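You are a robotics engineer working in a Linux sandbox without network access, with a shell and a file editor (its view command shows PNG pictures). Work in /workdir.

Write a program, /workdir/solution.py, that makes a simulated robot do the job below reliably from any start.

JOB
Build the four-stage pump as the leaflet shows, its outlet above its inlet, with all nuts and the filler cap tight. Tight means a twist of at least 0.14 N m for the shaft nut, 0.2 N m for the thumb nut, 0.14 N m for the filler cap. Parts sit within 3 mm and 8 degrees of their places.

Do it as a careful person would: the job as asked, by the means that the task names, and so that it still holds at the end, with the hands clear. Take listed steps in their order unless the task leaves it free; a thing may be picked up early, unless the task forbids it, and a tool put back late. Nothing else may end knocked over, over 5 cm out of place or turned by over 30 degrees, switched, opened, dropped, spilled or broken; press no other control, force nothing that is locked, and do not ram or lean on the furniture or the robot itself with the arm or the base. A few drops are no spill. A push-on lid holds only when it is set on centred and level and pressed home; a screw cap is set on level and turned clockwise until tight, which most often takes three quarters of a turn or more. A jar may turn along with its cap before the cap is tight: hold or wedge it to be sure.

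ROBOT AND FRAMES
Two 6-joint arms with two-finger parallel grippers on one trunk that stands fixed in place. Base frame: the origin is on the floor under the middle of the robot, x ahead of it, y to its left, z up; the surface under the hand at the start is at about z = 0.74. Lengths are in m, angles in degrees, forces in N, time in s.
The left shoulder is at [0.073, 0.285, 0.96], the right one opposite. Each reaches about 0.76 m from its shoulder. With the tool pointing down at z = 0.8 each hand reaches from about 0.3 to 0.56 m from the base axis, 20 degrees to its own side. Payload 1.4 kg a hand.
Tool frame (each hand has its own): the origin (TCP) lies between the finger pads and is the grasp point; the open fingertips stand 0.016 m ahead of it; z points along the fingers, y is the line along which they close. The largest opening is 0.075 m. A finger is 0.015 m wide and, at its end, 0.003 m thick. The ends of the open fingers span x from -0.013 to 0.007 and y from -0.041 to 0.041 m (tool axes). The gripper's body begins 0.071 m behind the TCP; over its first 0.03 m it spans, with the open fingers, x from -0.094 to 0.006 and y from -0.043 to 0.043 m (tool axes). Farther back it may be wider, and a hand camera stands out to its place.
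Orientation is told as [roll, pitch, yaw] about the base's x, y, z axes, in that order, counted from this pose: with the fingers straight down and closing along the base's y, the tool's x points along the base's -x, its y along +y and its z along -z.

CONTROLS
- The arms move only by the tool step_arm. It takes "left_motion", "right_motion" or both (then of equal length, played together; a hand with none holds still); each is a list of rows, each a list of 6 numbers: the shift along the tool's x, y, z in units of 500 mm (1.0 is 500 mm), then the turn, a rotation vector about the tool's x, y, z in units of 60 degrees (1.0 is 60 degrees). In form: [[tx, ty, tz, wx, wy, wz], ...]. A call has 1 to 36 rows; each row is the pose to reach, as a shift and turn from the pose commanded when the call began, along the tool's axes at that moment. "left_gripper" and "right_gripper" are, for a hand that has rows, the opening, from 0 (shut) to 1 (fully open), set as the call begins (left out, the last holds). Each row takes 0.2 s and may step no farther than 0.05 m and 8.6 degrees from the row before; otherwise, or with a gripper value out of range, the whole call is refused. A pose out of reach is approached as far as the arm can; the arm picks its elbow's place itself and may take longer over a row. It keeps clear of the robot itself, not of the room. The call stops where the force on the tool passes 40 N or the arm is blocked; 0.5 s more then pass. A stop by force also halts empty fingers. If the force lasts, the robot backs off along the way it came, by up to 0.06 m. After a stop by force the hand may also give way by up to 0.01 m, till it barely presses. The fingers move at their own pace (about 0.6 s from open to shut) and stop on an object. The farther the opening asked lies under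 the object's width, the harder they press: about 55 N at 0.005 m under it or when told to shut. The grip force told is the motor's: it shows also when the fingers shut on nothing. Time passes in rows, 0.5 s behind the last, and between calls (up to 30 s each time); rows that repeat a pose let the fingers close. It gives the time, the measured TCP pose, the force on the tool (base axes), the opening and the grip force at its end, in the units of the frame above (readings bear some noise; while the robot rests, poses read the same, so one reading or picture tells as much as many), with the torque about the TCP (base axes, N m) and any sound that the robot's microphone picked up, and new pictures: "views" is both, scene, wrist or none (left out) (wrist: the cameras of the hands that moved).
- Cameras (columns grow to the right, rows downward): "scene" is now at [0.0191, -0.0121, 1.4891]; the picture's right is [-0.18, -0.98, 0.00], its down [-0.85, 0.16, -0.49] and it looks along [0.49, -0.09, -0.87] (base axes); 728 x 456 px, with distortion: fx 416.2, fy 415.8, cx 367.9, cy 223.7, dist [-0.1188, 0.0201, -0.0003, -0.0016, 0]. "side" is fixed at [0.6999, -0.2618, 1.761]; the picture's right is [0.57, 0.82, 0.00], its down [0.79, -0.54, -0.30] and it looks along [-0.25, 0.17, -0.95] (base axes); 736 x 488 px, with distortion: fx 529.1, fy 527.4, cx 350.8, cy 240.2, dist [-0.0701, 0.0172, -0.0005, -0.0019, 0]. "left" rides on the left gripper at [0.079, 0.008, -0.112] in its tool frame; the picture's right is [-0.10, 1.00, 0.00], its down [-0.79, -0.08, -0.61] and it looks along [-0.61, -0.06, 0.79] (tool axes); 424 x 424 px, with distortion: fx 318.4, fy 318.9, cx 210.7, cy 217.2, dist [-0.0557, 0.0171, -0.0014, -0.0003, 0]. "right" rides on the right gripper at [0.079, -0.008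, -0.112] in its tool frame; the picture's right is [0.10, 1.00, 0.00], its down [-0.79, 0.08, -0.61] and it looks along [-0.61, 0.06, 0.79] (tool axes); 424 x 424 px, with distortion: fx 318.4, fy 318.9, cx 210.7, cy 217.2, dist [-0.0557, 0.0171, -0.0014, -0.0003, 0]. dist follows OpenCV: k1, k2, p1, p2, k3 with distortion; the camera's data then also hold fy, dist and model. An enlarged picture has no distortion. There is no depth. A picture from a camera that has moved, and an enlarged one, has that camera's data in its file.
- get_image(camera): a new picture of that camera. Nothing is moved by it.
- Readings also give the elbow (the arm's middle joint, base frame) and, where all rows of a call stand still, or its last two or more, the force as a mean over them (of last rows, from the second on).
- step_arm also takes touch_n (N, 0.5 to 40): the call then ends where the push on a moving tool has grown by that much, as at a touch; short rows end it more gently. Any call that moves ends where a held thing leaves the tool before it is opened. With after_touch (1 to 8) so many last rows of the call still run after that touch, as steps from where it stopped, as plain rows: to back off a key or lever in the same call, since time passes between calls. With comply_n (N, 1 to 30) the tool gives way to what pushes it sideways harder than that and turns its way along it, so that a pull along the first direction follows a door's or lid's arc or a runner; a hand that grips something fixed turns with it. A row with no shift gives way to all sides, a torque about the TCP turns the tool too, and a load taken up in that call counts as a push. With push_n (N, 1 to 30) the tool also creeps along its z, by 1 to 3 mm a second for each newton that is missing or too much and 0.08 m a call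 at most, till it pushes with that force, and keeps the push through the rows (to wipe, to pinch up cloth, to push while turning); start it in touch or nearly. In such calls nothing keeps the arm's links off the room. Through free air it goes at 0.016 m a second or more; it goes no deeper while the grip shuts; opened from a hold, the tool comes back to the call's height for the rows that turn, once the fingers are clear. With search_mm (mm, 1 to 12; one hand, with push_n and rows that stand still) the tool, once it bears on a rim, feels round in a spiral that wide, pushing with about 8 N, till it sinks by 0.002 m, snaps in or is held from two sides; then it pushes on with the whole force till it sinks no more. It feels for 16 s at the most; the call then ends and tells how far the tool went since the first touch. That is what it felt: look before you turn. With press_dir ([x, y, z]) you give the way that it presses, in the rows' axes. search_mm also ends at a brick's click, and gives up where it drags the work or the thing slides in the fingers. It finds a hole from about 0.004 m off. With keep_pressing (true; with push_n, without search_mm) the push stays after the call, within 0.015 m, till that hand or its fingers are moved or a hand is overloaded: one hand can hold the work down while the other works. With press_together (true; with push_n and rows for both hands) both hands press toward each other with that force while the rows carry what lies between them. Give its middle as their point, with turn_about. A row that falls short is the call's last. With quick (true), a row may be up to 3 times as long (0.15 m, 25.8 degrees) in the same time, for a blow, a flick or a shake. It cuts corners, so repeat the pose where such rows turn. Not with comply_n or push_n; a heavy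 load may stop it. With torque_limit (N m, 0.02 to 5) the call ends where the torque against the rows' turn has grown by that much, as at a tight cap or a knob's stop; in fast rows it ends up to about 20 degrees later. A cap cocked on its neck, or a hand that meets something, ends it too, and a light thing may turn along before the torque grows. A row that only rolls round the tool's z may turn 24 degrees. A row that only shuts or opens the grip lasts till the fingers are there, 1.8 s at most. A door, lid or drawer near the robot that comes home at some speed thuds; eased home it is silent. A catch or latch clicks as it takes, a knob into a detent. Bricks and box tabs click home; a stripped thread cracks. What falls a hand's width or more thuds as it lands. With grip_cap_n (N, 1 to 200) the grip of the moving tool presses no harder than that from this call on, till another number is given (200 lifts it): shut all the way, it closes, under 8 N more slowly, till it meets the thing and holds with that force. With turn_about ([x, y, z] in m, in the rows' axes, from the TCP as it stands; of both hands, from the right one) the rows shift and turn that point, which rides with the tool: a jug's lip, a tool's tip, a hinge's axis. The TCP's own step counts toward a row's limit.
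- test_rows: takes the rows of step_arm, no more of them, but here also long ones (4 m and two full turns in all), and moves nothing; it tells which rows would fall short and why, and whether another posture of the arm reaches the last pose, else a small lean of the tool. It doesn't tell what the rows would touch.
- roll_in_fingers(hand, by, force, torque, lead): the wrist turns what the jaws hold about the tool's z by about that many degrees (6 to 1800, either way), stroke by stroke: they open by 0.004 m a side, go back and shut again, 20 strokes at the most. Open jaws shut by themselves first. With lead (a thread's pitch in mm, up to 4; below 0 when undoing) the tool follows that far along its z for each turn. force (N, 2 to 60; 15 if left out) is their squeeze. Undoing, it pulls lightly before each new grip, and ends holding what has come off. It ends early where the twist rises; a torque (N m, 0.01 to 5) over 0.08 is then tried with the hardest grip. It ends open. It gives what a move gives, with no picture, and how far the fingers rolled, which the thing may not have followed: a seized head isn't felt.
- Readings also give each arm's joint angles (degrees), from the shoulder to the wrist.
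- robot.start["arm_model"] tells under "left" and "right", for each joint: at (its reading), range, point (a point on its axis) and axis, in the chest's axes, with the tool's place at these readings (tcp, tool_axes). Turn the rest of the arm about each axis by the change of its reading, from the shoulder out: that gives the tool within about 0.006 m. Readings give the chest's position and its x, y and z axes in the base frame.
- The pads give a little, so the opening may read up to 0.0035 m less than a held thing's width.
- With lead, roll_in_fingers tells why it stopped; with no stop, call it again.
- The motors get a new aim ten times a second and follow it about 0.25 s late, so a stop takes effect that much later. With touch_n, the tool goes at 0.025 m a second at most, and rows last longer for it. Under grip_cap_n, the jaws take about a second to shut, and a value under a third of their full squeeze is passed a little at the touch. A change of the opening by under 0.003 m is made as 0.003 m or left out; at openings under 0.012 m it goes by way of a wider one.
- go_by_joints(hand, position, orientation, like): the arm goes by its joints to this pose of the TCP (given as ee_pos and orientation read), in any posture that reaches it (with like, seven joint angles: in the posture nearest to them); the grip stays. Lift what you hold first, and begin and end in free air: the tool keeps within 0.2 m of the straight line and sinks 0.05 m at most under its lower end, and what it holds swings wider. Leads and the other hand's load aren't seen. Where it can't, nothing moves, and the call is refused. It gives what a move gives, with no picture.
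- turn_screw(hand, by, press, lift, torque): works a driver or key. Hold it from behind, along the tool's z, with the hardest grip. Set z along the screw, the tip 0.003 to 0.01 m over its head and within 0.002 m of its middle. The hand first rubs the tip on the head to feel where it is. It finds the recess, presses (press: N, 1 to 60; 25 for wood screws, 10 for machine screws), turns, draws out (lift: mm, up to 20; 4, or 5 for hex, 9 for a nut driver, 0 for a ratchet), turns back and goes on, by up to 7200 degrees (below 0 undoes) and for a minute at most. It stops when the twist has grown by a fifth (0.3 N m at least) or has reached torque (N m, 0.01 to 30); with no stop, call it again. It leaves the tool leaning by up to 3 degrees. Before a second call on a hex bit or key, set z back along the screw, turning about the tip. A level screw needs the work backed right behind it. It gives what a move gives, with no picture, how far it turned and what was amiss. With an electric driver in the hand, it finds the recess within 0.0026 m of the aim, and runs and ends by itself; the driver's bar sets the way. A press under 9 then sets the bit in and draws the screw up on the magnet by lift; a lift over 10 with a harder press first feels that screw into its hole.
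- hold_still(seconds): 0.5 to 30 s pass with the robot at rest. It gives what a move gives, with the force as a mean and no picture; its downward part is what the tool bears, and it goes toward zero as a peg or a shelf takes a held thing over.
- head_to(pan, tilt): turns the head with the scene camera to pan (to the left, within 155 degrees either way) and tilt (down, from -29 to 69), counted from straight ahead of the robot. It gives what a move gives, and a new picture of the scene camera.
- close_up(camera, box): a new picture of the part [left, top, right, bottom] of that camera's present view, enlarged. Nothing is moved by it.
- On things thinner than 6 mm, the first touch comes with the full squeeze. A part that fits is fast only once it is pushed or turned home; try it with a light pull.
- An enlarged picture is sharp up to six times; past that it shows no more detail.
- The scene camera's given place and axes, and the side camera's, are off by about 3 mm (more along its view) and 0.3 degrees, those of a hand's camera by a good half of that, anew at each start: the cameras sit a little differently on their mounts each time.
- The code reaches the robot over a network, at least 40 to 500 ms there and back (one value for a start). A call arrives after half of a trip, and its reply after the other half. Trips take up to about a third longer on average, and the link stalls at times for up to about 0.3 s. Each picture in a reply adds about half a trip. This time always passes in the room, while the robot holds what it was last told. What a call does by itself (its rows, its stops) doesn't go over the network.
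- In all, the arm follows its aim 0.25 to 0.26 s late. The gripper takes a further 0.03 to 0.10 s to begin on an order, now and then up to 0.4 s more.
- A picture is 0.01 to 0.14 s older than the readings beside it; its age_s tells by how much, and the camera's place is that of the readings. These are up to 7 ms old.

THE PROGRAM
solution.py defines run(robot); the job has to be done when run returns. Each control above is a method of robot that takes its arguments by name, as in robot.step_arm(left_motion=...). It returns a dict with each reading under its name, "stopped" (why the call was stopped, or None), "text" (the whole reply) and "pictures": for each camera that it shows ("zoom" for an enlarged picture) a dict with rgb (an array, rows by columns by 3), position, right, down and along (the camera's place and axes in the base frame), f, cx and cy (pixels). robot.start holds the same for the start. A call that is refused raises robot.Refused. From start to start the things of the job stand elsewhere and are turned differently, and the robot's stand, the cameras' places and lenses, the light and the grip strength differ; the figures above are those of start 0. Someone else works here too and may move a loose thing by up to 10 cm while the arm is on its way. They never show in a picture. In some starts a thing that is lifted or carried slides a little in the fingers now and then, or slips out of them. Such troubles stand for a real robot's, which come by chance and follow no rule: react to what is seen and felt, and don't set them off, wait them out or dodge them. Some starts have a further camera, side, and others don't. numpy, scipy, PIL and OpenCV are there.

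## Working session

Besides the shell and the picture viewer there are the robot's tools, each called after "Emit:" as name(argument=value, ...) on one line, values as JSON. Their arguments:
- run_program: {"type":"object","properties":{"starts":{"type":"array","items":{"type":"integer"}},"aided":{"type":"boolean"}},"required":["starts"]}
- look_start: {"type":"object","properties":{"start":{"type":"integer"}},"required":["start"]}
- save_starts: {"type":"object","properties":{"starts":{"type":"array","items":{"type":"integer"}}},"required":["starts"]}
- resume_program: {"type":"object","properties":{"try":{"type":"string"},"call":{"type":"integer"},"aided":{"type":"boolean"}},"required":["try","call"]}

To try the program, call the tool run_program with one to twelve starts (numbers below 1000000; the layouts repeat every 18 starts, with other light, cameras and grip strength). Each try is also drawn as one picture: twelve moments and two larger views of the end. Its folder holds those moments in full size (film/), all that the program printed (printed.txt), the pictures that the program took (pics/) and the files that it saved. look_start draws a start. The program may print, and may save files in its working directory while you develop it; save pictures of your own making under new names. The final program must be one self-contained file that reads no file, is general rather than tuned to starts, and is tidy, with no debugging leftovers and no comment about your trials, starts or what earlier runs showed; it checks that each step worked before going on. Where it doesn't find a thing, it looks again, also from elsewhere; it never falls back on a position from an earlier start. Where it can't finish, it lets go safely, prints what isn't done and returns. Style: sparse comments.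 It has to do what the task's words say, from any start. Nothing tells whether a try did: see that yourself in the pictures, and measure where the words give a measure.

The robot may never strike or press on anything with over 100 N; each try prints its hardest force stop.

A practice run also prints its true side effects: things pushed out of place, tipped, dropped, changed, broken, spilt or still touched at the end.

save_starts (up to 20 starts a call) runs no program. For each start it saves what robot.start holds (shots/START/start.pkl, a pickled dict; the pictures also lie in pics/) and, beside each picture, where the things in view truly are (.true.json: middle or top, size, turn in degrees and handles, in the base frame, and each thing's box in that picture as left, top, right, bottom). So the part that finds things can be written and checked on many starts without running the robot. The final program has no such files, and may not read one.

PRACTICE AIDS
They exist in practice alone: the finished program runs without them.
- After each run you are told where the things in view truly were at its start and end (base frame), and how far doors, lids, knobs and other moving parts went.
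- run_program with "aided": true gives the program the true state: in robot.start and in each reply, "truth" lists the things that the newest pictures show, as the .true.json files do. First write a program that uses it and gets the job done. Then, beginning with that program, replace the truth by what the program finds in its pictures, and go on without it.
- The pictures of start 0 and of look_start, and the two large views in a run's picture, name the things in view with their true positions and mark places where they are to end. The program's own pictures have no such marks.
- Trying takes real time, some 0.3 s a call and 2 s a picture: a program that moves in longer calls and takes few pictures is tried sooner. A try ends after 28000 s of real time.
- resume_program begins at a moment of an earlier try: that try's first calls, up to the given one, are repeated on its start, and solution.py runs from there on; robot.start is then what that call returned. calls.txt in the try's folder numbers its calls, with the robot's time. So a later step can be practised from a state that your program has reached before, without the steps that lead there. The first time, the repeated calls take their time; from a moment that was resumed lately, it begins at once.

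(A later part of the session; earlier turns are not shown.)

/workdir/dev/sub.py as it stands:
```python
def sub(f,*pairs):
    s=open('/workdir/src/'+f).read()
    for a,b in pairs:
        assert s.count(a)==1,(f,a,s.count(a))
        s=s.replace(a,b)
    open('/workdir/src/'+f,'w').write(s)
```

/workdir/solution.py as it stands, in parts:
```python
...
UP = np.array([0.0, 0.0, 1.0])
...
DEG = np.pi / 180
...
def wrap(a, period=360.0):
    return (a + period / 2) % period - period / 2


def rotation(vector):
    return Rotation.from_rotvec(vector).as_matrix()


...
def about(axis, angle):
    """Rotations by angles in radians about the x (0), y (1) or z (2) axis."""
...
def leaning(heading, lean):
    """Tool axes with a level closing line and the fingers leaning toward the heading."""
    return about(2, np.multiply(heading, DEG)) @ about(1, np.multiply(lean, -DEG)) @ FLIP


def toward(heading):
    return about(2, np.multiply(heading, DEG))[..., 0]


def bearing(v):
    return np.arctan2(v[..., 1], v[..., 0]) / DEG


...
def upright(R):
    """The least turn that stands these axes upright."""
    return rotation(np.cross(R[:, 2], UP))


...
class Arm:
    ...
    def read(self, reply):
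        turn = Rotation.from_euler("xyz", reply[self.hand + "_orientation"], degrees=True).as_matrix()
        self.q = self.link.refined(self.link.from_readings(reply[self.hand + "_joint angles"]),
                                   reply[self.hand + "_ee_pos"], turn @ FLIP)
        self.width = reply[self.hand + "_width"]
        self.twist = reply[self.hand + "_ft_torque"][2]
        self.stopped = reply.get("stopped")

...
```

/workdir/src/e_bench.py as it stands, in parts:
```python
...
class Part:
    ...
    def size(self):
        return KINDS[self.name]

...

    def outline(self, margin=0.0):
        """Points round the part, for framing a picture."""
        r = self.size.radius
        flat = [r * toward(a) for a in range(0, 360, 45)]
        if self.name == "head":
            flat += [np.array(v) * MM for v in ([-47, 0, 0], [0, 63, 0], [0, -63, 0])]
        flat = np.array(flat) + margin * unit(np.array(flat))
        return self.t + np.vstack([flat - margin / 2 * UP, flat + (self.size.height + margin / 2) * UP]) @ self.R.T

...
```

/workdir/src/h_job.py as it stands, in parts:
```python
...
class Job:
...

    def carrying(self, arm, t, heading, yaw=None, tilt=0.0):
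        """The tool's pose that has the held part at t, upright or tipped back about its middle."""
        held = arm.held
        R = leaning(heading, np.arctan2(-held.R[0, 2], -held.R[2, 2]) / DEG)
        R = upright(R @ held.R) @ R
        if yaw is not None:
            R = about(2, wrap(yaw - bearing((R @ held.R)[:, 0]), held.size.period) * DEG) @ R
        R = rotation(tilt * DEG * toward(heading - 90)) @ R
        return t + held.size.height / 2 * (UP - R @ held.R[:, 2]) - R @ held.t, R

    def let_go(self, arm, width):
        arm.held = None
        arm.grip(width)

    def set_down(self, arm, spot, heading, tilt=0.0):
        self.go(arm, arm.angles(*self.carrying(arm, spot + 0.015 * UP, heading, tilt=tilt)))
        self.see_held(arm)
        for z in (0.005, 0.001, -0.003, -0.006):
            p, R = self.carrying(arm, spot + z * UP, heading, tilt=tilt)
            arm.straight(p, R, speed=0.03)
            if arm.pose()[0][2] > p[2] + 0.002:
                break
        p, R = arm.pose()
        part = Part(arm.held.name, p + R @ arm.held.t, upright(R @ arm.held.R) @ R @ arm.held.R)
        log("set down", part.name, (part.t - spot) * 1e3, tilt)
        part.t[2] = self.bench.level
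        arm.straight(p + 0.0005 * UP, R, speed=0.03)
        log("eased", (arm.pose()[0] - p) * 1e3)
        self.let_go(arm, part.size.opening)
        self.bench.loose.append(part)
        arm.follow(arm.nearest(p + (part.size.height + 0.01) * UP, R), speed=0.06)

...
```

View /tmp/a.png

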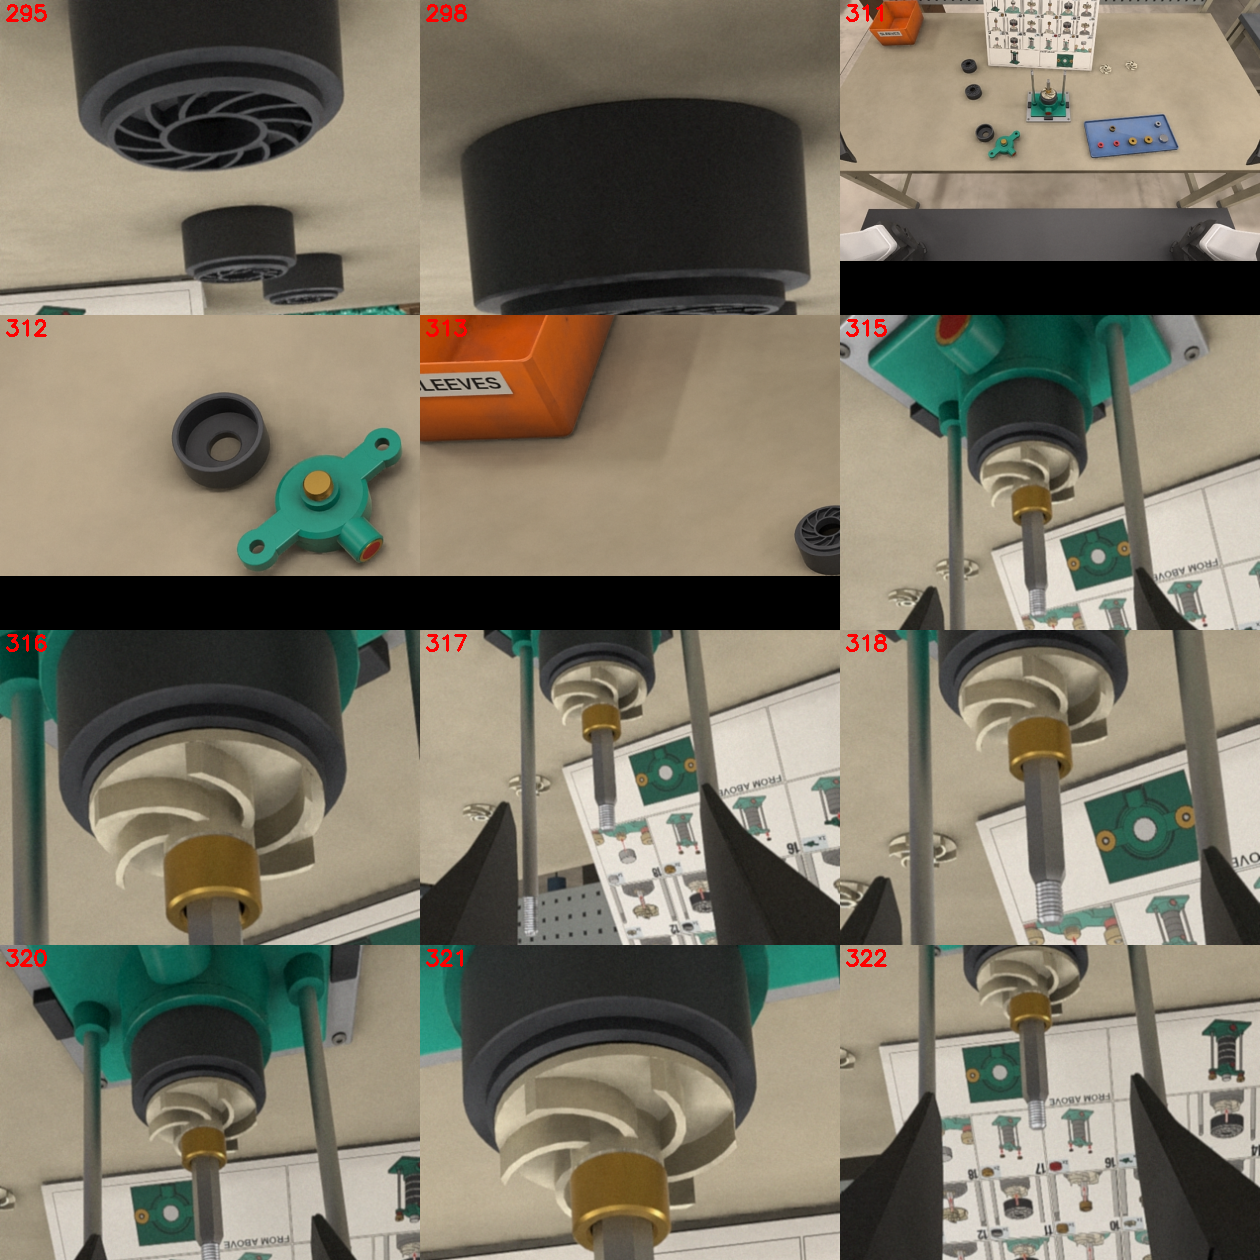

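```bash
cd /workdir; ls -d runs/0[2-5]*_start*/log.txt | wc -l; for f in $(grep -l "slipped out\|has slid\|left the tool" runs/*/log.txt); do echo "$f: $(grep -E "TROUBLE.*(slipped out|has slid)" $f | awk '{printf "%s/%ss %s %s; ", $1,$2,$5,$6}') $(grep -E "left the tool" $f | grep -o "row [0-9]* (" | head -3| tr '\n' ' ')"; done; for f in runs/0[2-5]*/log.txt; do [ $(grep -c "CHECKPOINT 0 " $f) -gt 0 ] && echo $f; done | wc -l; sed -n 1,138p src/a_geometry.py
```

```text
92
runs/020_start0/log.txt:  row 4 ( row 4 ( 
runs/028_start110/log.txt: 1275/1978s cap slipped;  row 5 ( row 5 ( 
runs/028_start112/log.txt: 995/1469s thumb nut;  row 5 ( row 5 ( 
runs/033_start205/log.txt: 912/1449s thumb nut;  row 5 ( row 5 ( 
runs/033_start206/log.txt: 1499/2499s collar has;  
runs/038_start205/log.txt: 715/1155s head slipped;  row 6 ( row 6 ( 
runs/039_start220/log.txt: 768/1068s head slipped;  
runs/039_start232/log.txt: 556/790s impeller has;  
runs/050_start356/log.txt: 306/398s diffuser slipped;  row 5 ( row 5 ( 
runs/050_start369/log.txt: 535/720s impeller has;  
66
"""Builds the four-stage pump with two arms, guided by the head and hand cameras."""
from contextlib import suppress
from functools import lru_cache
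from types import SimpleNamespace

import cv2
import numpy as np
from scipy import ndimage
from scipy.spatial.transform import Rotation

UP = np.array([0.0, 0.0, 1.0])
FLIP = np.diag([-1.0, 1.0, -1.0])
EYE = np.eye(3)
DEG = np.pi / 180


class Trouble(Exception):
    """A step did not work out."""


def unit(v):
    return v / np.linalg.norm(v, axis=-1, keepdims=True)


def wrap(a, period=360.0):
    return (a + period / 2) % period - period / 2


def rotation(vector):
    return Rotation.from_rotvec(vector).as_matrix()


def rotvec(R):
    return Rotation.from_matrix(R).as_rotvec()


def about(axis, angle):
    """Rotations by angles in radians about the x (0), y (1) or z (2) axis."""
    R = np.zeros(np.shape(angle) + (3, 3))
    i, j = (axis + 1) % 3, (axis + 2) % 3
    R[..., axis, axis] = 1
    R[..., i, i] = R[..., j, j] = np.cos(angle)
    R[..., j, i] = np.sin(angle)
    R[..., i, j] = -np.sin(angle)
    return R


def apply(R, v):
    return (R @ np.asarray(v, float)[..., None])[..., 0]


def leaning(heading, lean):
    """Tool axes with a level closing line and the fingers leaning toward the heading."""
    return about(2, np.multiply(heading, DEG)) @ about(1, np.multiply(lean, -DEG)) @ FLIP


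def toward(heading):
    return about(2, np.multiply(heading, DEG))[..., 0]


def bearing(v):
    return np.arctan2(v[..., 1], v[..., 0]) / DEG


def box_points(middle, half):
    return middle + np.array([[x, y, z] for x in (-1, 1) for y in (-1, 1) for z in (-1, 1)]) * half


def upright(R):
    """The least turn that stands these axes upright."""
    return rotation(np.cross(R[:, 2], UP))


class Linkage:
    """Closed-form kinematics of one arm; all six angles are zero with the tool straight down."""

    SHOULDER, UPPER, FORE, WRIST = 0.02, 0.264, (0.245, 0.06), 0.0739
    HAND = np.array([0.044, 0.0, 0.1663])

    def __init__(self, start, hand):
        model = start["arm_model"][hand]
        points = np.array(model["point"]) @ np.array(start["chest axes"]) + start["chest position"]
        self.base = np.array([points[0, 0], points[0, 1], points[1, 2]])
        side = 1 if hand == "left" else -1
        self.signs = np.array([-side, 1, 1, 1, side, side])
        self.limits = np.sort(self.from_readings(np.transpose(model["range"])).T, axis=1)

    def from_readings(self, readings):
        return (np.array(readings, float)[..., [0, 1, 3, 4, 5, 6]] - [0, 0, 90, 90, 90, 0]) * self.signs * DEG

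    def joints(self, q):
        """Places of the elbow, the forearm's end and the wrist, and the hand's turn."""
        swing = about(2, q[..., 0])
        pitch = np.cumsum(q[..., 1:4], axis=-1)
        upper, fore, wrist = (swing @ about(1, pitch[..., k]) for k in range(3))
        elbow = self.base + swing[..., 0] * self.SHOULDER + upper[..., 2] * self.UPPER
        end = elbow + fore[..., 0] * self.FORE[0] + fore[..., 2] * self.FORE[1]
        return elbow, end, end - wrist[..., 2] * self.WRIST, wrist @ about(0, q[..., 4]) @ about(2, q[..., 5])

    def forearm(self, q):
        """Points along the forearm and the link to the wrist."""
        _, end, wrist, _ = self.joints(q)
        along = (about(2, q[..., 0]) @ about(1, q[..., 1] + q[..., 2]))[..., 0]
        return np.stack([(end + wrist) / 2] + [end - back * along for back in (0, 0.05, 0.1, 0.15, 0.2)], axis=-2)

    def forward(self, q):
        _, _, wrist, turn = self.joints(q)
        return wrist - turn @ self.HAND, turn @ FLIP

    def inverse(self, p, R):
        """Joint angles; not a number where the pose is beyond the arm's length."""
        turn = R @ FLIP
        w = p + turn @ self.HAND - self.base
        swing = np.arctan2(w[..., 1], w[..., 0])
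        M = about(2, -swing) @ turn
        pitch = np.arctan2(M[..., 0, 2], M[..., 2, 2])
        x = np.hypot(w[..., 0], w[..., 1]) - self.SHOULDER + self.WRIST * np.sin(pitch)
        z = w[..., 2] + self.WRIST * np.cos(pitch)
        fore = np.hypot(*self.FORE)
        cosine = (x * x + z * z - self.UPPER ** 2 - fore ** 2) / (2 * self.UPPER * fore)
        bend = np.arccos(np.where(np.abs(cosine) < 1, cosine, np.nan))
        shoulder = np.arctan2(x, z) - np.arctan2(fore * np.sin(bend), self.UPPER + fore * np.cos(bend))
        elbow = bend - np.arctan2(*self.FORE)
        return np.stack([swing, shoulder, elbow, pitch - shoulder - elbow,
                         -np.arcsin(M[..., 1, 2]), np.arctan2(M[..., 1, 0], M[..., 1, 1])], axis=-1)

    def refined(self, q, p, R):
        """Joint angles near q that agree with a measured pose."""
        places, axes = self.forward(q + np.vstack([np.zeros(6), 1e-3 * np.eye(6)]))
        misses = np.c_[(p - places) / 0.0001, rotvec(R @ axes.transpose(0, 2, 1)) / (0.04 * DEG)]
        J = (misses[0] - misses[1:]).T / 1e-3
        return q + np.linalg.solve(J.T @ J + np.eye(6) / (0.06 * DEG) ** 2, J.T @ misses[0])

    def margin(self, q):
        """Degrees left to the nearest joint limit; a nearly straight elbow counts as one."""
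        room = np.minimum(q - self.limits[:, 0], self.limits[:, 1] - q).min(axis=-1)
        bend = q[..., 2] + np.arctan2(*self.FORE)
        return np.nan_to_num(np.minimum(room, (bend - 9 * DEG) / 4) / DEG, nan=-90.0)
```

```bash
cd /workdir; rm -rf bak/src_050; cp -r src bak/src_050; python3 dev/final.py >/dev/null; cp solution.py bak/final_050.py; python3 - <<'E'
exec(open('/workdir/dev/sub.py').read())
import re
s=open('/workdir/src/h_job.py').read()
old=s[s.index("    def carrying(self"):s.index("    def let_go(")]
s=s.replace(old,"")
s=s.replace("self.carrying(arm, ","arm.held.carried(")
open('/workdir/src/h_job.py','w').write(s)
sub('e_bench.py',('''    def outline(self, margin=0.0):''','''    def carried(self, t, heading, yaw=None, tilt=0.0):
        """For a part given in the tool's frame: the tool's pose that has it at t, tipped back about its middle."""
        R = leaning(heading, np.arctan2(-self.R[0, 2], -self.R[2, 2]) / DEG)
        R = upright(R @ self.R) @ R
        if yaw is not None:
            R = about(2, wrap(yaw - bearing((R @ self.R)[:, 0]), self.size.period) * DEG) @ R
        R = rotation(tilt * DEG * toward(heading - 90)) @ R
        return t + self.size.height / 2 * (UP - R @ self.R[:, 2]) - R @ self.t, R

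    def outline(self, margin=0.0):'''))
E
grep -n "carried" src/*.py; sed -n '/def set_down/,/def put_aside/p' src/h_job.py; sed -n 1,44p src/g_survey.py; sed -n 100,145p src/g_survey.py
```

```text
src/e_bench.py:39:    def carried(self, t, heading, yaw=None, tilt=0.0):
src/h_job.py:251:        self.go(arm, arm.angles(*arm.held.carried(spot + 0.015 * UP, heading, tilt=tilt)))
src/h_job.py:254:            p, R = arm.held.carried(spot + z * UP, heading, tilt=tilt)
src/h_job.py:273:            poses = [arm.held.carried(*option, tilt=tilt) for option in options]
src/h_job.py:331:        poses = [arm.held.carried(self.bench.at(place.y, place.rest + 0.003), heading, tilt=tilt) for tilt in tilts]
src/h_job.py:342:            return arm.held.carried(t, heading + turn, yaw, tilt)
    def set_down(self, arm, spot, heading, tilt=0.0):
        self.go(arm, arm.angles(*arm.held.carried(spot + 0.015 * UP, heading, tilt=tilt)))
        self.see_held(arm)
        for z in (0.005, 0.001, -0.003, -0.006):
            p, R = arm.held.carried(spot + z * UP, heading, tilt=tilt)
            arm.straight(p, R, speed=0.03)
            if arm.pose()[0][2] > p[2] + 0.002:
                break
        p, R = arm.pose()
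        part = Part(arm.held.name, p + R @ arm.held.t, upright(R @ arm.held.R) @ R @ arm.held.R)
        log("set down", part.name, (part.t - spot) * 1e3, tilt)
        part.t[2] = self.bench.level
        arm.straight(p + 0.0005 * UP, R, speed=0.03)
        log("eased", (arm.pose()[0] - p) * 1e3)
        self.let_go(arm, part.size.opening)
        self.bench.loose.append(part)
        arm.follow(arm.nearest(p + (part.size.height + 0.01) * UP, R), speed=0.06)

    def put_aside(self, arm):


# ---------------------------------------------------------------- surveying the table

TABLE = 0.74
WHOLE_TABLE = box_points([0.52, 0, TABLE], [0.36, 0.58, 0])
CELL = 0.002


def largest(mask):
    """Cells (row, column) of the largest patch of a mask."""
    _, labels, stats, _ = cv2.connectedComponentsWithStats(mask.astype(np.uint8))
    return np.argwhere(labels == 1 + np.argmax(stats[1:, 4])) if len(stats) > 1 else np.zeros((0, 2), int)


def disc(radius):
    return cv2.getStructuringElement(cv2.MORPH_ELLIPSE, (2 * radius + 1,) * 2)


def morphed(mask, how, radius):
    return cv2.morphologyEx(mask.astype(np.uint8), how, disc(radius)) > 0


def tint(rgb):
    """Brightness, redness and blueness, as logarithms."""
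    r, g, b = np.moveaxis(np.log(rgb + 8.0), -1, 0)
    return np.stack([g, r - g, b - g], -1)


class HeadCamera:
    def __init__(self, robot):
        self.robot, self.lens = robot, None

    def turn(self, pan, tilt):
        self.lens = View(self.robot.head_to(pan=pan, tilt=tilt)["pictures"]["scene"])

    def look(self, points):
        return View(self.robot.close_up(camera="scene", box=self.lens.box_round(points))["pictures"]["zoom"])

    @staticmethod
    def uncertainty(_):
        return slack(0.3, 0.1)


        """A wall along the foot of the leaflet's stand."""
        white = self.valid & (self.light > 0.03) & (self.blue - self.red > 0.08) & (self.points[..., 0] > 0.55)
        cells = largest(morphed(morphed(white, cv2.MORPH_OPEN, 1), cv2.MORPH_CLOSE, 2))
        if len(cells) < 1500:
            return []
        sheet = self.hull(cells)
        columns = np.flatnonzero(sheet.any(0))
        foot = self.place(np.c_[sheet.argmax(0)[columns], columns])
        inner = foot[len(foot) // 5:-len(foot) // 5]
        slope, offset = np.polyfit(inner[:, 1], inner[:, 0], 1)
        ends = foot[foot[:, 0] < slope * foot[:, 1] + offset + 0.01][[0, -1], 1]
        y, yaw = ends.mean(), -np.arctan(slope) / DEG
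        return [[slope * y + offset + 0.15, y, 0.15, np.ptp(ends) / 2 + 0.005, yaw, 0, TABLE + 0.3]]

    def things(self, seen, tray):
        """The cells where something covers the table or the tray."""
        weight = (self.plain & seen).astype(np.float32)[..., None]
        smooth = cv2.GaussianBlur(np.dstack([self.colours * weight, weight]), (0, 0), 12)
        odd = np.linalg.norm((self.colours - smooth[..., :3] / (smooth[..., 3:] + 1e-4)) * [1, 1.5, 1.5], axis=-1)
        covered = cv2.GaussianBlur(odd.clip(max=0.3), (0, 0), 1.5) > 0.045 + np.median(odd[self.plain])
        for block in tray:
            floor = self.footprint(block, -5)
            covered &= ~self.footprint(block, 2)
            if (floor & self.bluish).any():
                blueness = self.blue - self.red
                covered |= floor & (blueness < 0.78 * np.median(blueness[floor & self.bluish]))
        return ndimage.binary_fill_holes(morphed(covered & seen, cv2.MORPH_CLOSE, 2))


def find_pump(camera):
    """The pump's base: the green thing that its edge model fits."""
    for pan, tilt in ((0, 56), (15, 54), (-15, 54), (0, 48)):
        camera.turn(pan, tilt)
        chart = Chart(camera.lens)
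        green = morphed(chart.green, cv2.MORPH_CLOSE, 4)
        for _ in range(2):
            cells = largest(green)
            if len(cells) > 300:
                green[tuple(cells.T)] = False
                t = chart.view.on_level(chart.view.pixel(chart.place(cells.mean(0))), TABLE + 0.022) - 0.022 * UP
                view = camera.look(box_points(t + 0.07 * UP, [0.07, 0.09, 0.1]))
                fit = search_model(view, base_edges, t, EYE, slack([8, 8, 0.1], [0.02, 0.02, 2]))
                log("pump", fit.t * 1e3, rotvec(fit.R) / DEG, fit.score)
                if fit.score > 0.4:
                    return Bench(fit.t, fit.R)
    raise Trouble("the pump's base is not in sight")
```

```bash
cd /workdir; sed -n 1,259p src/b_vision.py
```

```text
# ---------------------------------------------------------------- pictures and edge models

LIGHT, GREEN, RED, WARM, ANY = range(5)


class View:
    """An undistorted picture with its camera's pose."""

    def __init__(self, picture):
        self.p = np.array(picture["position"], float)
        self.R = Rotation.from_matrix(np.c_[picture["right"], picture["down"], picture["along"]]).as_matrix()
        self.f = np.array([picture["f"], picture.get("fy", picture["f"])])
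        self.c = np.array([picture["cx"], picture["cy"]])
        self.dist = np.array(picture.get("dist", np.zeros(5)), float)
        self.K = np.array([[self.f[0], 0, self.c[0]], [0, self.f[1], self.c[1]], [0, 0, 1]])
        self.rgb = np.ascontiguousarray(picture["rgb"])
        if self.dist.any():
            self.rgb = cv2.undistort(self.rgb, self.K, self.dist)
        self.size = np.array(self.rgb.shape[1::-1])
        r, g, b = cv2.split(cv2.GaussianBlur(self.rgb.astype(np.float32), (0, 0), 0.8) / 100)
        self.channels = np.dstack([(r + g + b) / 3, g - r, r - g, (r + g) / 2 - b])
        self.mask = np.zeros(self.rgb.shape[:2], np.uint8)

    def pixel(self, X, camera=None):
        p, R = camera or (self.p, self.R)
        Y = (X - p) @ R
        return Y[..., :2] / np.maximum(Y[..., 2:], 1e-3) * self.f + self.c

    def ray(self, uv):
        n = (np.asarray(uv, float) - self.c) / self.f
        return np.concatenate([n, np.ones(n.shape[:-1] + (1,))], -1) @ self.R.T

    def on_level(self, uv, z):
        d = self.ray(uv)
        return self.p + d * (z - self.p[2]) / d[..., 2:]

    def seen_from(self, t, R):
        """The camera's pose in the frame of a thing at (t, R)."""
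        return (self.p - t) @ R, R.T @ self.R

    def sample(self, X, image=None):
        u = self.pixel(X).astype(np.float32).reshape(X.shape[0], -1, 2)
        image = self.rgb if image is None else image
        values = cv2.remap(image, u[..., 0], u[..., 1], cv2.INTER_LINEAR, borderMode=cv2.BORDER_REPLICATE)
        return values.reshape(X.shape[:-1] + image.shape[2:]).astype(np.float32)

    def shows(self, X, camera=None, border=3):
        u = self.pixel(X, camera)
        k = np.clip(u, 0, self.size - 1).astype(int)
        return (u > border).all(-1) & (u < self.size - 1 - border).all(-1) & (self.mask[k[..., 1], k[..., 0]] == 0)

    def cover(self, X, grow=2):
        """Masks the convex outline of these points."""
        outline = cv2.convexHull(np.clip(self.pixel(X), -5000, 5000).astype(np.int32))
        cv2.fillConvexPoly(self.mask, outline, 1)
        cv2.polylines(self.mask, [outline], True, 1, 2 * grow + 1)

    def box_round(self, X, camera=None):
        """The part of this camera's raw picture that holds the points."""
        p, R = camera or (self.p, self.R)
        u = cv2.projectPoints((X - p) @ R, np.zeros(3), np.zeros(3), self.K, self.dist)[0][:, 0]
        half = self.size / 2 * np.clip((np.ptp(u, axis=0) / self.size).max(), 1 / 6, 0.97)
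        middle = np.clip((u.min(0) + u.max(0)) / 2, half, self.size - half)
        return [float(v) for v in np.r_[middle - half, middle + half]]


# An edge model has one row a point: place, tangent, outward direction, channel, sign of the step outward.
def edge_points(X, tangent, outward, channel, sign):
    n = len(X)
    return np.c_[X, np.broadcast_to(tangent, (n, 3)), np.broadcast_to(outward, (n, 3)),
                 np.full(n, channel), np.full(n, sign)]


def line(a, b, outward, channel=ANY, sign=0, n=12):
    a, b = np.array(a, float), np.array(b, float)
    return edge_points(a + (np.arange(n)[:, None] + 0.5) / n * (b - a), unit(b - a), outward, channel, sign)


def ring(centre, radius, channel=ANY, sign=0, n=36, middle=0.0, half=180.0, axes=EYE):
    a = (middle - half + 2 * half * (np.arange(n) + 0.5) / n) * DEG
    outward = np.outer(np.cos(a), axes[0]) + np.outer(np.sin(a), axes[1])
    tangent = np.outer(-np.sin(a), axes[0]) + np.outer(np.cos(a), axes[1])
    return edge_points(centre + radius * outward, tangent, outward, channel, sign)


def flanks(centre, radius, low, high, eye, channel=ANY, sign=0, n=10):
    """The two outlines of an upright cylinder."""
    foot = np.array([centre[0], centre[1], 0])
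    spread = np.arccos(min(radius / np.hypot(*(eye - foot)[:2]), 1)) / DEG
    sides = [toward(bearing(eye - foot) + s * spread) for s in (-1, 1)]
    return np.vstack([line(foot + radius * o + low * UP, foot + radius * o + high * UP, o, channel, sign, n)
                      for o in sides])


def unhidden(E, eye, cylinders=(), boxes=(), slack=0.0004):
    X = E[:, :3]
    d = eye - X
    d = np.where(np.abs(d) < 1e-9, 1e-9, d)
    hidden = np.zeros(len(X), bool)
    for x, y, radius, low, high in cylinders:
        o = X[:, :2] - [x, y]
        a, b = (d[:, :2] ** 2).sum(1), (o * d[:, :2]).sum(1)
        disc = b * b - a * ((o * o).sum(1) - (radius - slack) ** 2)
        root = np.sqrt(np.maximum(disc, 0))
        u, v = (low + slack - X[:, 2]) / d[:, 2], (high - slack - X[:, 2]) / d[:, 2]
        enter = np.maximum((-b - root) / a, np.minimum(u, v)).clip(min=0)
        hidden |= (disc > 0) & (enter < np.minimum((-b + root) / a, np.maximum(u, v)).clip(max=1))
    for low, high in boxes:
        u, v = (np.add(low, slack) - X) / d, (np.subtract(high, slack) - X) / d
        hidden |= np.minimum(u, v).max(1).clip(min=0) < np.maximum(u, v).min(1).clip(max=1)
    return E[~hidden]


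def edge_pixels(view, E, camera):
    u = view.pixel(E[:, :3], camera)
    tangent = unit(view.pixel(E[:, :3] + 1e-4 * E[:, 3:6], camera) - u + 1e-9)
    normal = tangent[:, ::-1] * [1, -1]
    outward = view.pixel(E[:, :3] + 1e-4 * E[:, 6:9], camera) - u
    return u, normal * np.where((outward * normal).sum(1) < 0, -1, 1)[:, None], tangent


def find_steps(view, E, u, normal, tangent, span):
    """Offsets and strengths of the steps in colour across each edge point."""
    k = np.arange(-span - 1, span + 2)
    profile = 0
    for side in (-1.5, 0, 1.5):
        xy = (u[:, None] + side * tangent[:, None] + k[None, :, None] * normal[:, None]).astype(np.float32)
        profile = profile + cv2.remap(view.channels, xy[..., 0], xy[..., 1], cv2.INTER_LINEAR,
                                      borderMode=cv2.BORDER_REPLICATE) / 3
    G = (profile[:, 2:] - profile[:, :-2]) / 2
    channel = E[:, 9].astype(int)
    signed = np.take_along_axis(G, np.minimum(channel, WARM)[:, None, None], 2)[..., 0] * E[:, 10:11]
    either = np.sqrt(G[..., LIGHT] ** 2 + G[..., GREEN] ** 2 + 2 * G[..., WARM] ** 2)
    S = np.where((channel == ANY)[:, None], either, signed.clip(min=0))
    S = S / (profile[..., LIGHT].mean(1, keepdims=True) + 0.15)
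    before, here, after = S[:, :-2], S[:, 1:-1], S[:, 2:]
    peak = (here > before) & (here >= after) & (here > 0.012) & (here > 0.3 * here.max(1, keepdims=True))
    offset = np.arange(1 - span, span) + 0.5 * (before - after) / np.where(peak, before - 2 * here + after, -1)
    return np.where(peak, offset, 1e3), here


def likely_shifts(view, E, camera, reach, count):
    """Shifts in the picture that lay the model's edges on those seen."""
    k = max(1, int(np.ceil(reach / 22)))
    w, h = view.size // k
    small = cv2.resize(view.channels[:h * k, :w * k], (w, h), interpolation=cv2.INTER_AREA)
    small = cv2.GaussianBlur(small, (0, 0), 1.0)
    free = cv2.resize(view.mask, (w, h), interpolation=cv2.INTER_NEAREST)[..., None] == 0
    m = int(np.ceil(reach / k))
    gy, gx = (np.pad(g * free / (small[..., :1] + 0.15), ((m + 1, m + 2), (m + 1, m + 2), (0, 0)))
              for g in np.gradient(small, axis=(0, 1)))
    u, normal, _ = edge_pixels(view, E, camera)
    votes = np.zeros((2 * m + 1, 2 * m + 1), np.float32)
    for (x, y), n, e in zip(np.round((u + 0.5) / k + 0.5).astype(int), normal.astype(np.float32), E):
        dx, dy = gx[y:y + 2 * m + 1, x:x + 2 * m + 1], gy[y:y + 2 * m + 1, x:x + 2 * m + 1]
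        across, along = dx * n[0] + dy * n[1], dx * n[1] - dy * n[0]
        if e[9] == ANY:
            weights = np.float32([1, 1, 0, 2])
            vote = 0.6 * (np.sqrt(across ** 2 @ weights) - np.sqrt(along ** 2 @ weights))
        else:
            vote = across[..., int(e[9])] * e[10] - 0.7 * np.abs(along[..., int(e[9])])
        vote = vote.clip(min=0)
        votes += vote / (vote + 0.03)
    shifts = []
    for _ in range(count):
        y, x = np.unravel_index(votes.argmax(), votes.shape)
        shifts.append(np.array([x - m, y - m], float) * k)
        votes[max(0, y - 3):y + 4, max(0, x - 3):x + 4] = 0
    return shifts, k


def pixel_motion(view, X, t, R):
    """Motion in the picture of a thing's points for each of its six twists."""
    W = X @ R.T
    Y = (W + t - view.p) @ view.R
    D = view.R.T[None, :2] - (Y[:, :2] / Y[:, 2:])[:, :, None] * view.R.T[None, 2:]
    D = D * view.f[None, :, None] / Y[:, 2, None, None]
    return np.concatenate([D, np.cross(W[:, None], D)], 2)


class Fit:
    """A model laid on a picture: its pose, how well the edges agree, and how sure the pose is."""

    def __init__(self, t, R, score=-1.0, cov=None):
        self.t, self.R, self.score, self.cov = t, R, score, cov


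def by_score(fit):
    return fit.score


def twisted(t, R, twist):
    return t + twist[:3], rotation(twist[3:]) @ R


def slack(shift, turn):
    """One-sigma twists from shifts in mm and turns in degrees along the base axes."""
    return np.diag(np.r_[np.broadcast_to(shift, 3) / 1000, np.broadcast_to(turn, 3) * DEG])


def widened(cov, shift, turn):
    return np.linalg.cholesky(cov + slack(shift, turn) ** 2)


def fit_model(view, model, t0, R0, B, count=3, noise=1.5):
    """Pose of a model near (t0, R0); the columns of B are the one-sigma twists that it may be off by."""
    def visible(t, R):
        camera = view.seen_from(t, R)
        E = model(camera[0])
        return E[view.shows(E[:, :3], camera)], camera

    best = Fit(t0, R0)
    first, camera = visible(t0, R0)
    if len(first) < 8:
        return best
    motion = pixel_motion(view, first[:, :3], t0, R0) @ B
    common = motion.mean(0)
    shifts, grain = likely_shifts(view, first, camera, np.clip(3 * np.linalg.norm(common, 2), 6, 130), count)
    wide = np.clip(2 * np.sqrt(((motion - common) ** 2).sum((1, 2)).mean()), 2 * grain + 3, 22)
    for shift in shifts:
        x = common.T @ np.linalg.solve(common @ common.T + np.eye(2), shift)
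        for span in (wide, wide * 0.6 + 1, wide * 0.3 + 2, 4, 3):
            t, R = twisted(t0, R0, B @ x)
            E, camera = visible(t, R)
            if len(E) < 8:
                break
            u, normal, tangent = edge_pixels(view, E, camera)
            offsets, strengths = find_steps(view, E, u, normal, tangent, int(span) + 2)
            A = np.einsum("ni,nij->nj", normal, pixel_motion(view, E[:, :3], t, R)) @ B
            relative = strengths / (strengths.max(1, keepdims=True) + 1e-6)
            rows, start = np.arange(len(E)), x
            for scale in np.geomspace(span * 0.6, max(span * 0.25, 0.8), 4):
                misses = offsets - (A @ (x - start))[:, None]
                pick = np.argmax(relative / (1 + (misses / scale) ** 2), 1)
                miss, clear = misses[rows, pick], strengths[rows, pick] / (strengths[rows, pick] + 0.02)
                weight = clear / (1 + (miss / scale) ** 2) ** 2 / max(noise, scale) ** 2
                H = (A * weight[:, None]).T @ A + np.eye(len(x))
                x = x + np.linalg.solve(H, A.T @ (weight * miss) - x)
        else:
            score = (np.exp(-0.5 * miss ** 2) * clear).sum() / max(len(E), len(first)) - 0.002 * x @ x
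            if score > best.score:
                best = Fit(*twisted(t0, R0, B @ x), score, B @ np.linalg.inv(H) @ B.T)
    return best


def search_model(view, model, t0, R0, B, enough=0.5, tries=12):
    """Fits anew from spread guesses of distance and turn until the fit is good."""
    guesses = np.random.default_rng(0).normal(size=(tries, B.shape[1]))
    best = fit_model(view, model, t0, R0, B)
    for guess in guesses:
        if best.score > enough:
            break
        t, R = twisted(t0, R0, B @ guess)
        back = rotation(np.cross(unit(t - view.p), unit(t0 - view.p)))
        fit = fit_model(view, model, view.p + back @ (t - view.p), back @ R, B, count=2)
        best = max(best, fit, key=by_score)
    return best
```

```bash
cd /workdir && ls && wc -l src/*.py solution.py && diff <(cat src/*.py) <(cat bak/src_050/*.py) | head -80; cmp solution.py bak/final_050.py && echo same
```

```text
bak
dev
pics
runs
shots
solution.py
src
start0
tools
   138 src/a_geometry.py
   259 src/b_vision.py
   206 src/c_models.py
   245 src/d_arm.py
   196 src/e_bench.py
   178 src/f_plan.py
   207 src/g_survey.py
   647 src/h_job.py
  2046 solution.py
  4122 total
887,895d886
<     def carried(self, t, heading, yaw=None, tilt=0.0):
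<         """For a part given in the tool's frame: the tool's pose that has it at t, tipped back about its middle."""
<         R = leaning(heading, np.arctan2(-self.R[0, 2], -self.R[2, 2]) / DEG)
<         R = upright(R @ self.R) @ R
<         if yaw is not None:
<             R = about(2, wrap(yaw - bearing((R @ self.R)[:, 0]), self.size.period) * DEG) @ R
<         R = rotation(tilt * DEG * toward(heading - 90)) @ R
<         return t + self.size.height / 2 * (UP - R @ self.R[:, 2]) - R @ self.t, R
< 
1674a1666,1675
>     def carrying(self, arm, t, heading, yaw=None, tilt=0.0):
>         """The tool's pose that has the held part at t, upright or tipped back about its middle."""
>         held = arm.held
>         R = leaning(heading, np.arctan2(-held.R[0, 2], -held.R[2, 2]) / DEG)
>         R = upright(R @ held.R) @ R
>         if yaw is not None:
>             R = about(2, wrap(yaw - bearing((R @ held.R)[:, 0]), held.size.period) * DEG) @ R
>         R = rotation(tilt * DEG * toward(heading - 90)) @ R
>         return t + held.size.height / 2 * (UP - R @ held.R[:, 2]) - R @ held.t, R
> 
1680c1681
<         self.go(arm, arm.angles(*arm.held.carried(spot + 0.015 * UP, heading, tilt=tilt)))
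---
>         self.go(arm, arm.angles(*self.carrying(arm, spot + 0.015 * UP, heading, tilt=tilt)))
1683c1684
<             p, R = arm.held.carried(spot + z * UP, heading, tilt=tilt)
---
>             p, R = self.carrying(arm, spot + z * UP, heading, tilt=tilt)
1702c1703
<             poses = [arm.held.carried(*option, tilt=tilt) for option in options]
---
>             poses = [self.carrying(arm, *option, tilt=tilt) for option in options]
1760c1761
<         poses = [arm.held.carried(self.bench.at(place.y, place.rest + 0.003), heading, tilt=tilt) for tilt in tilts]
---
>         poses = [self.carrying(arm, self.bench.at(place.y, place.rest + 0.003), heading, tilt=tilt) for tilt in tilts]
1771c1772
<             return arm.held.carried(t, heading + turn, yaw, tilt)
---
>             return self.carrying(arm, t, heading + turn, yaw, tilt)
same
```

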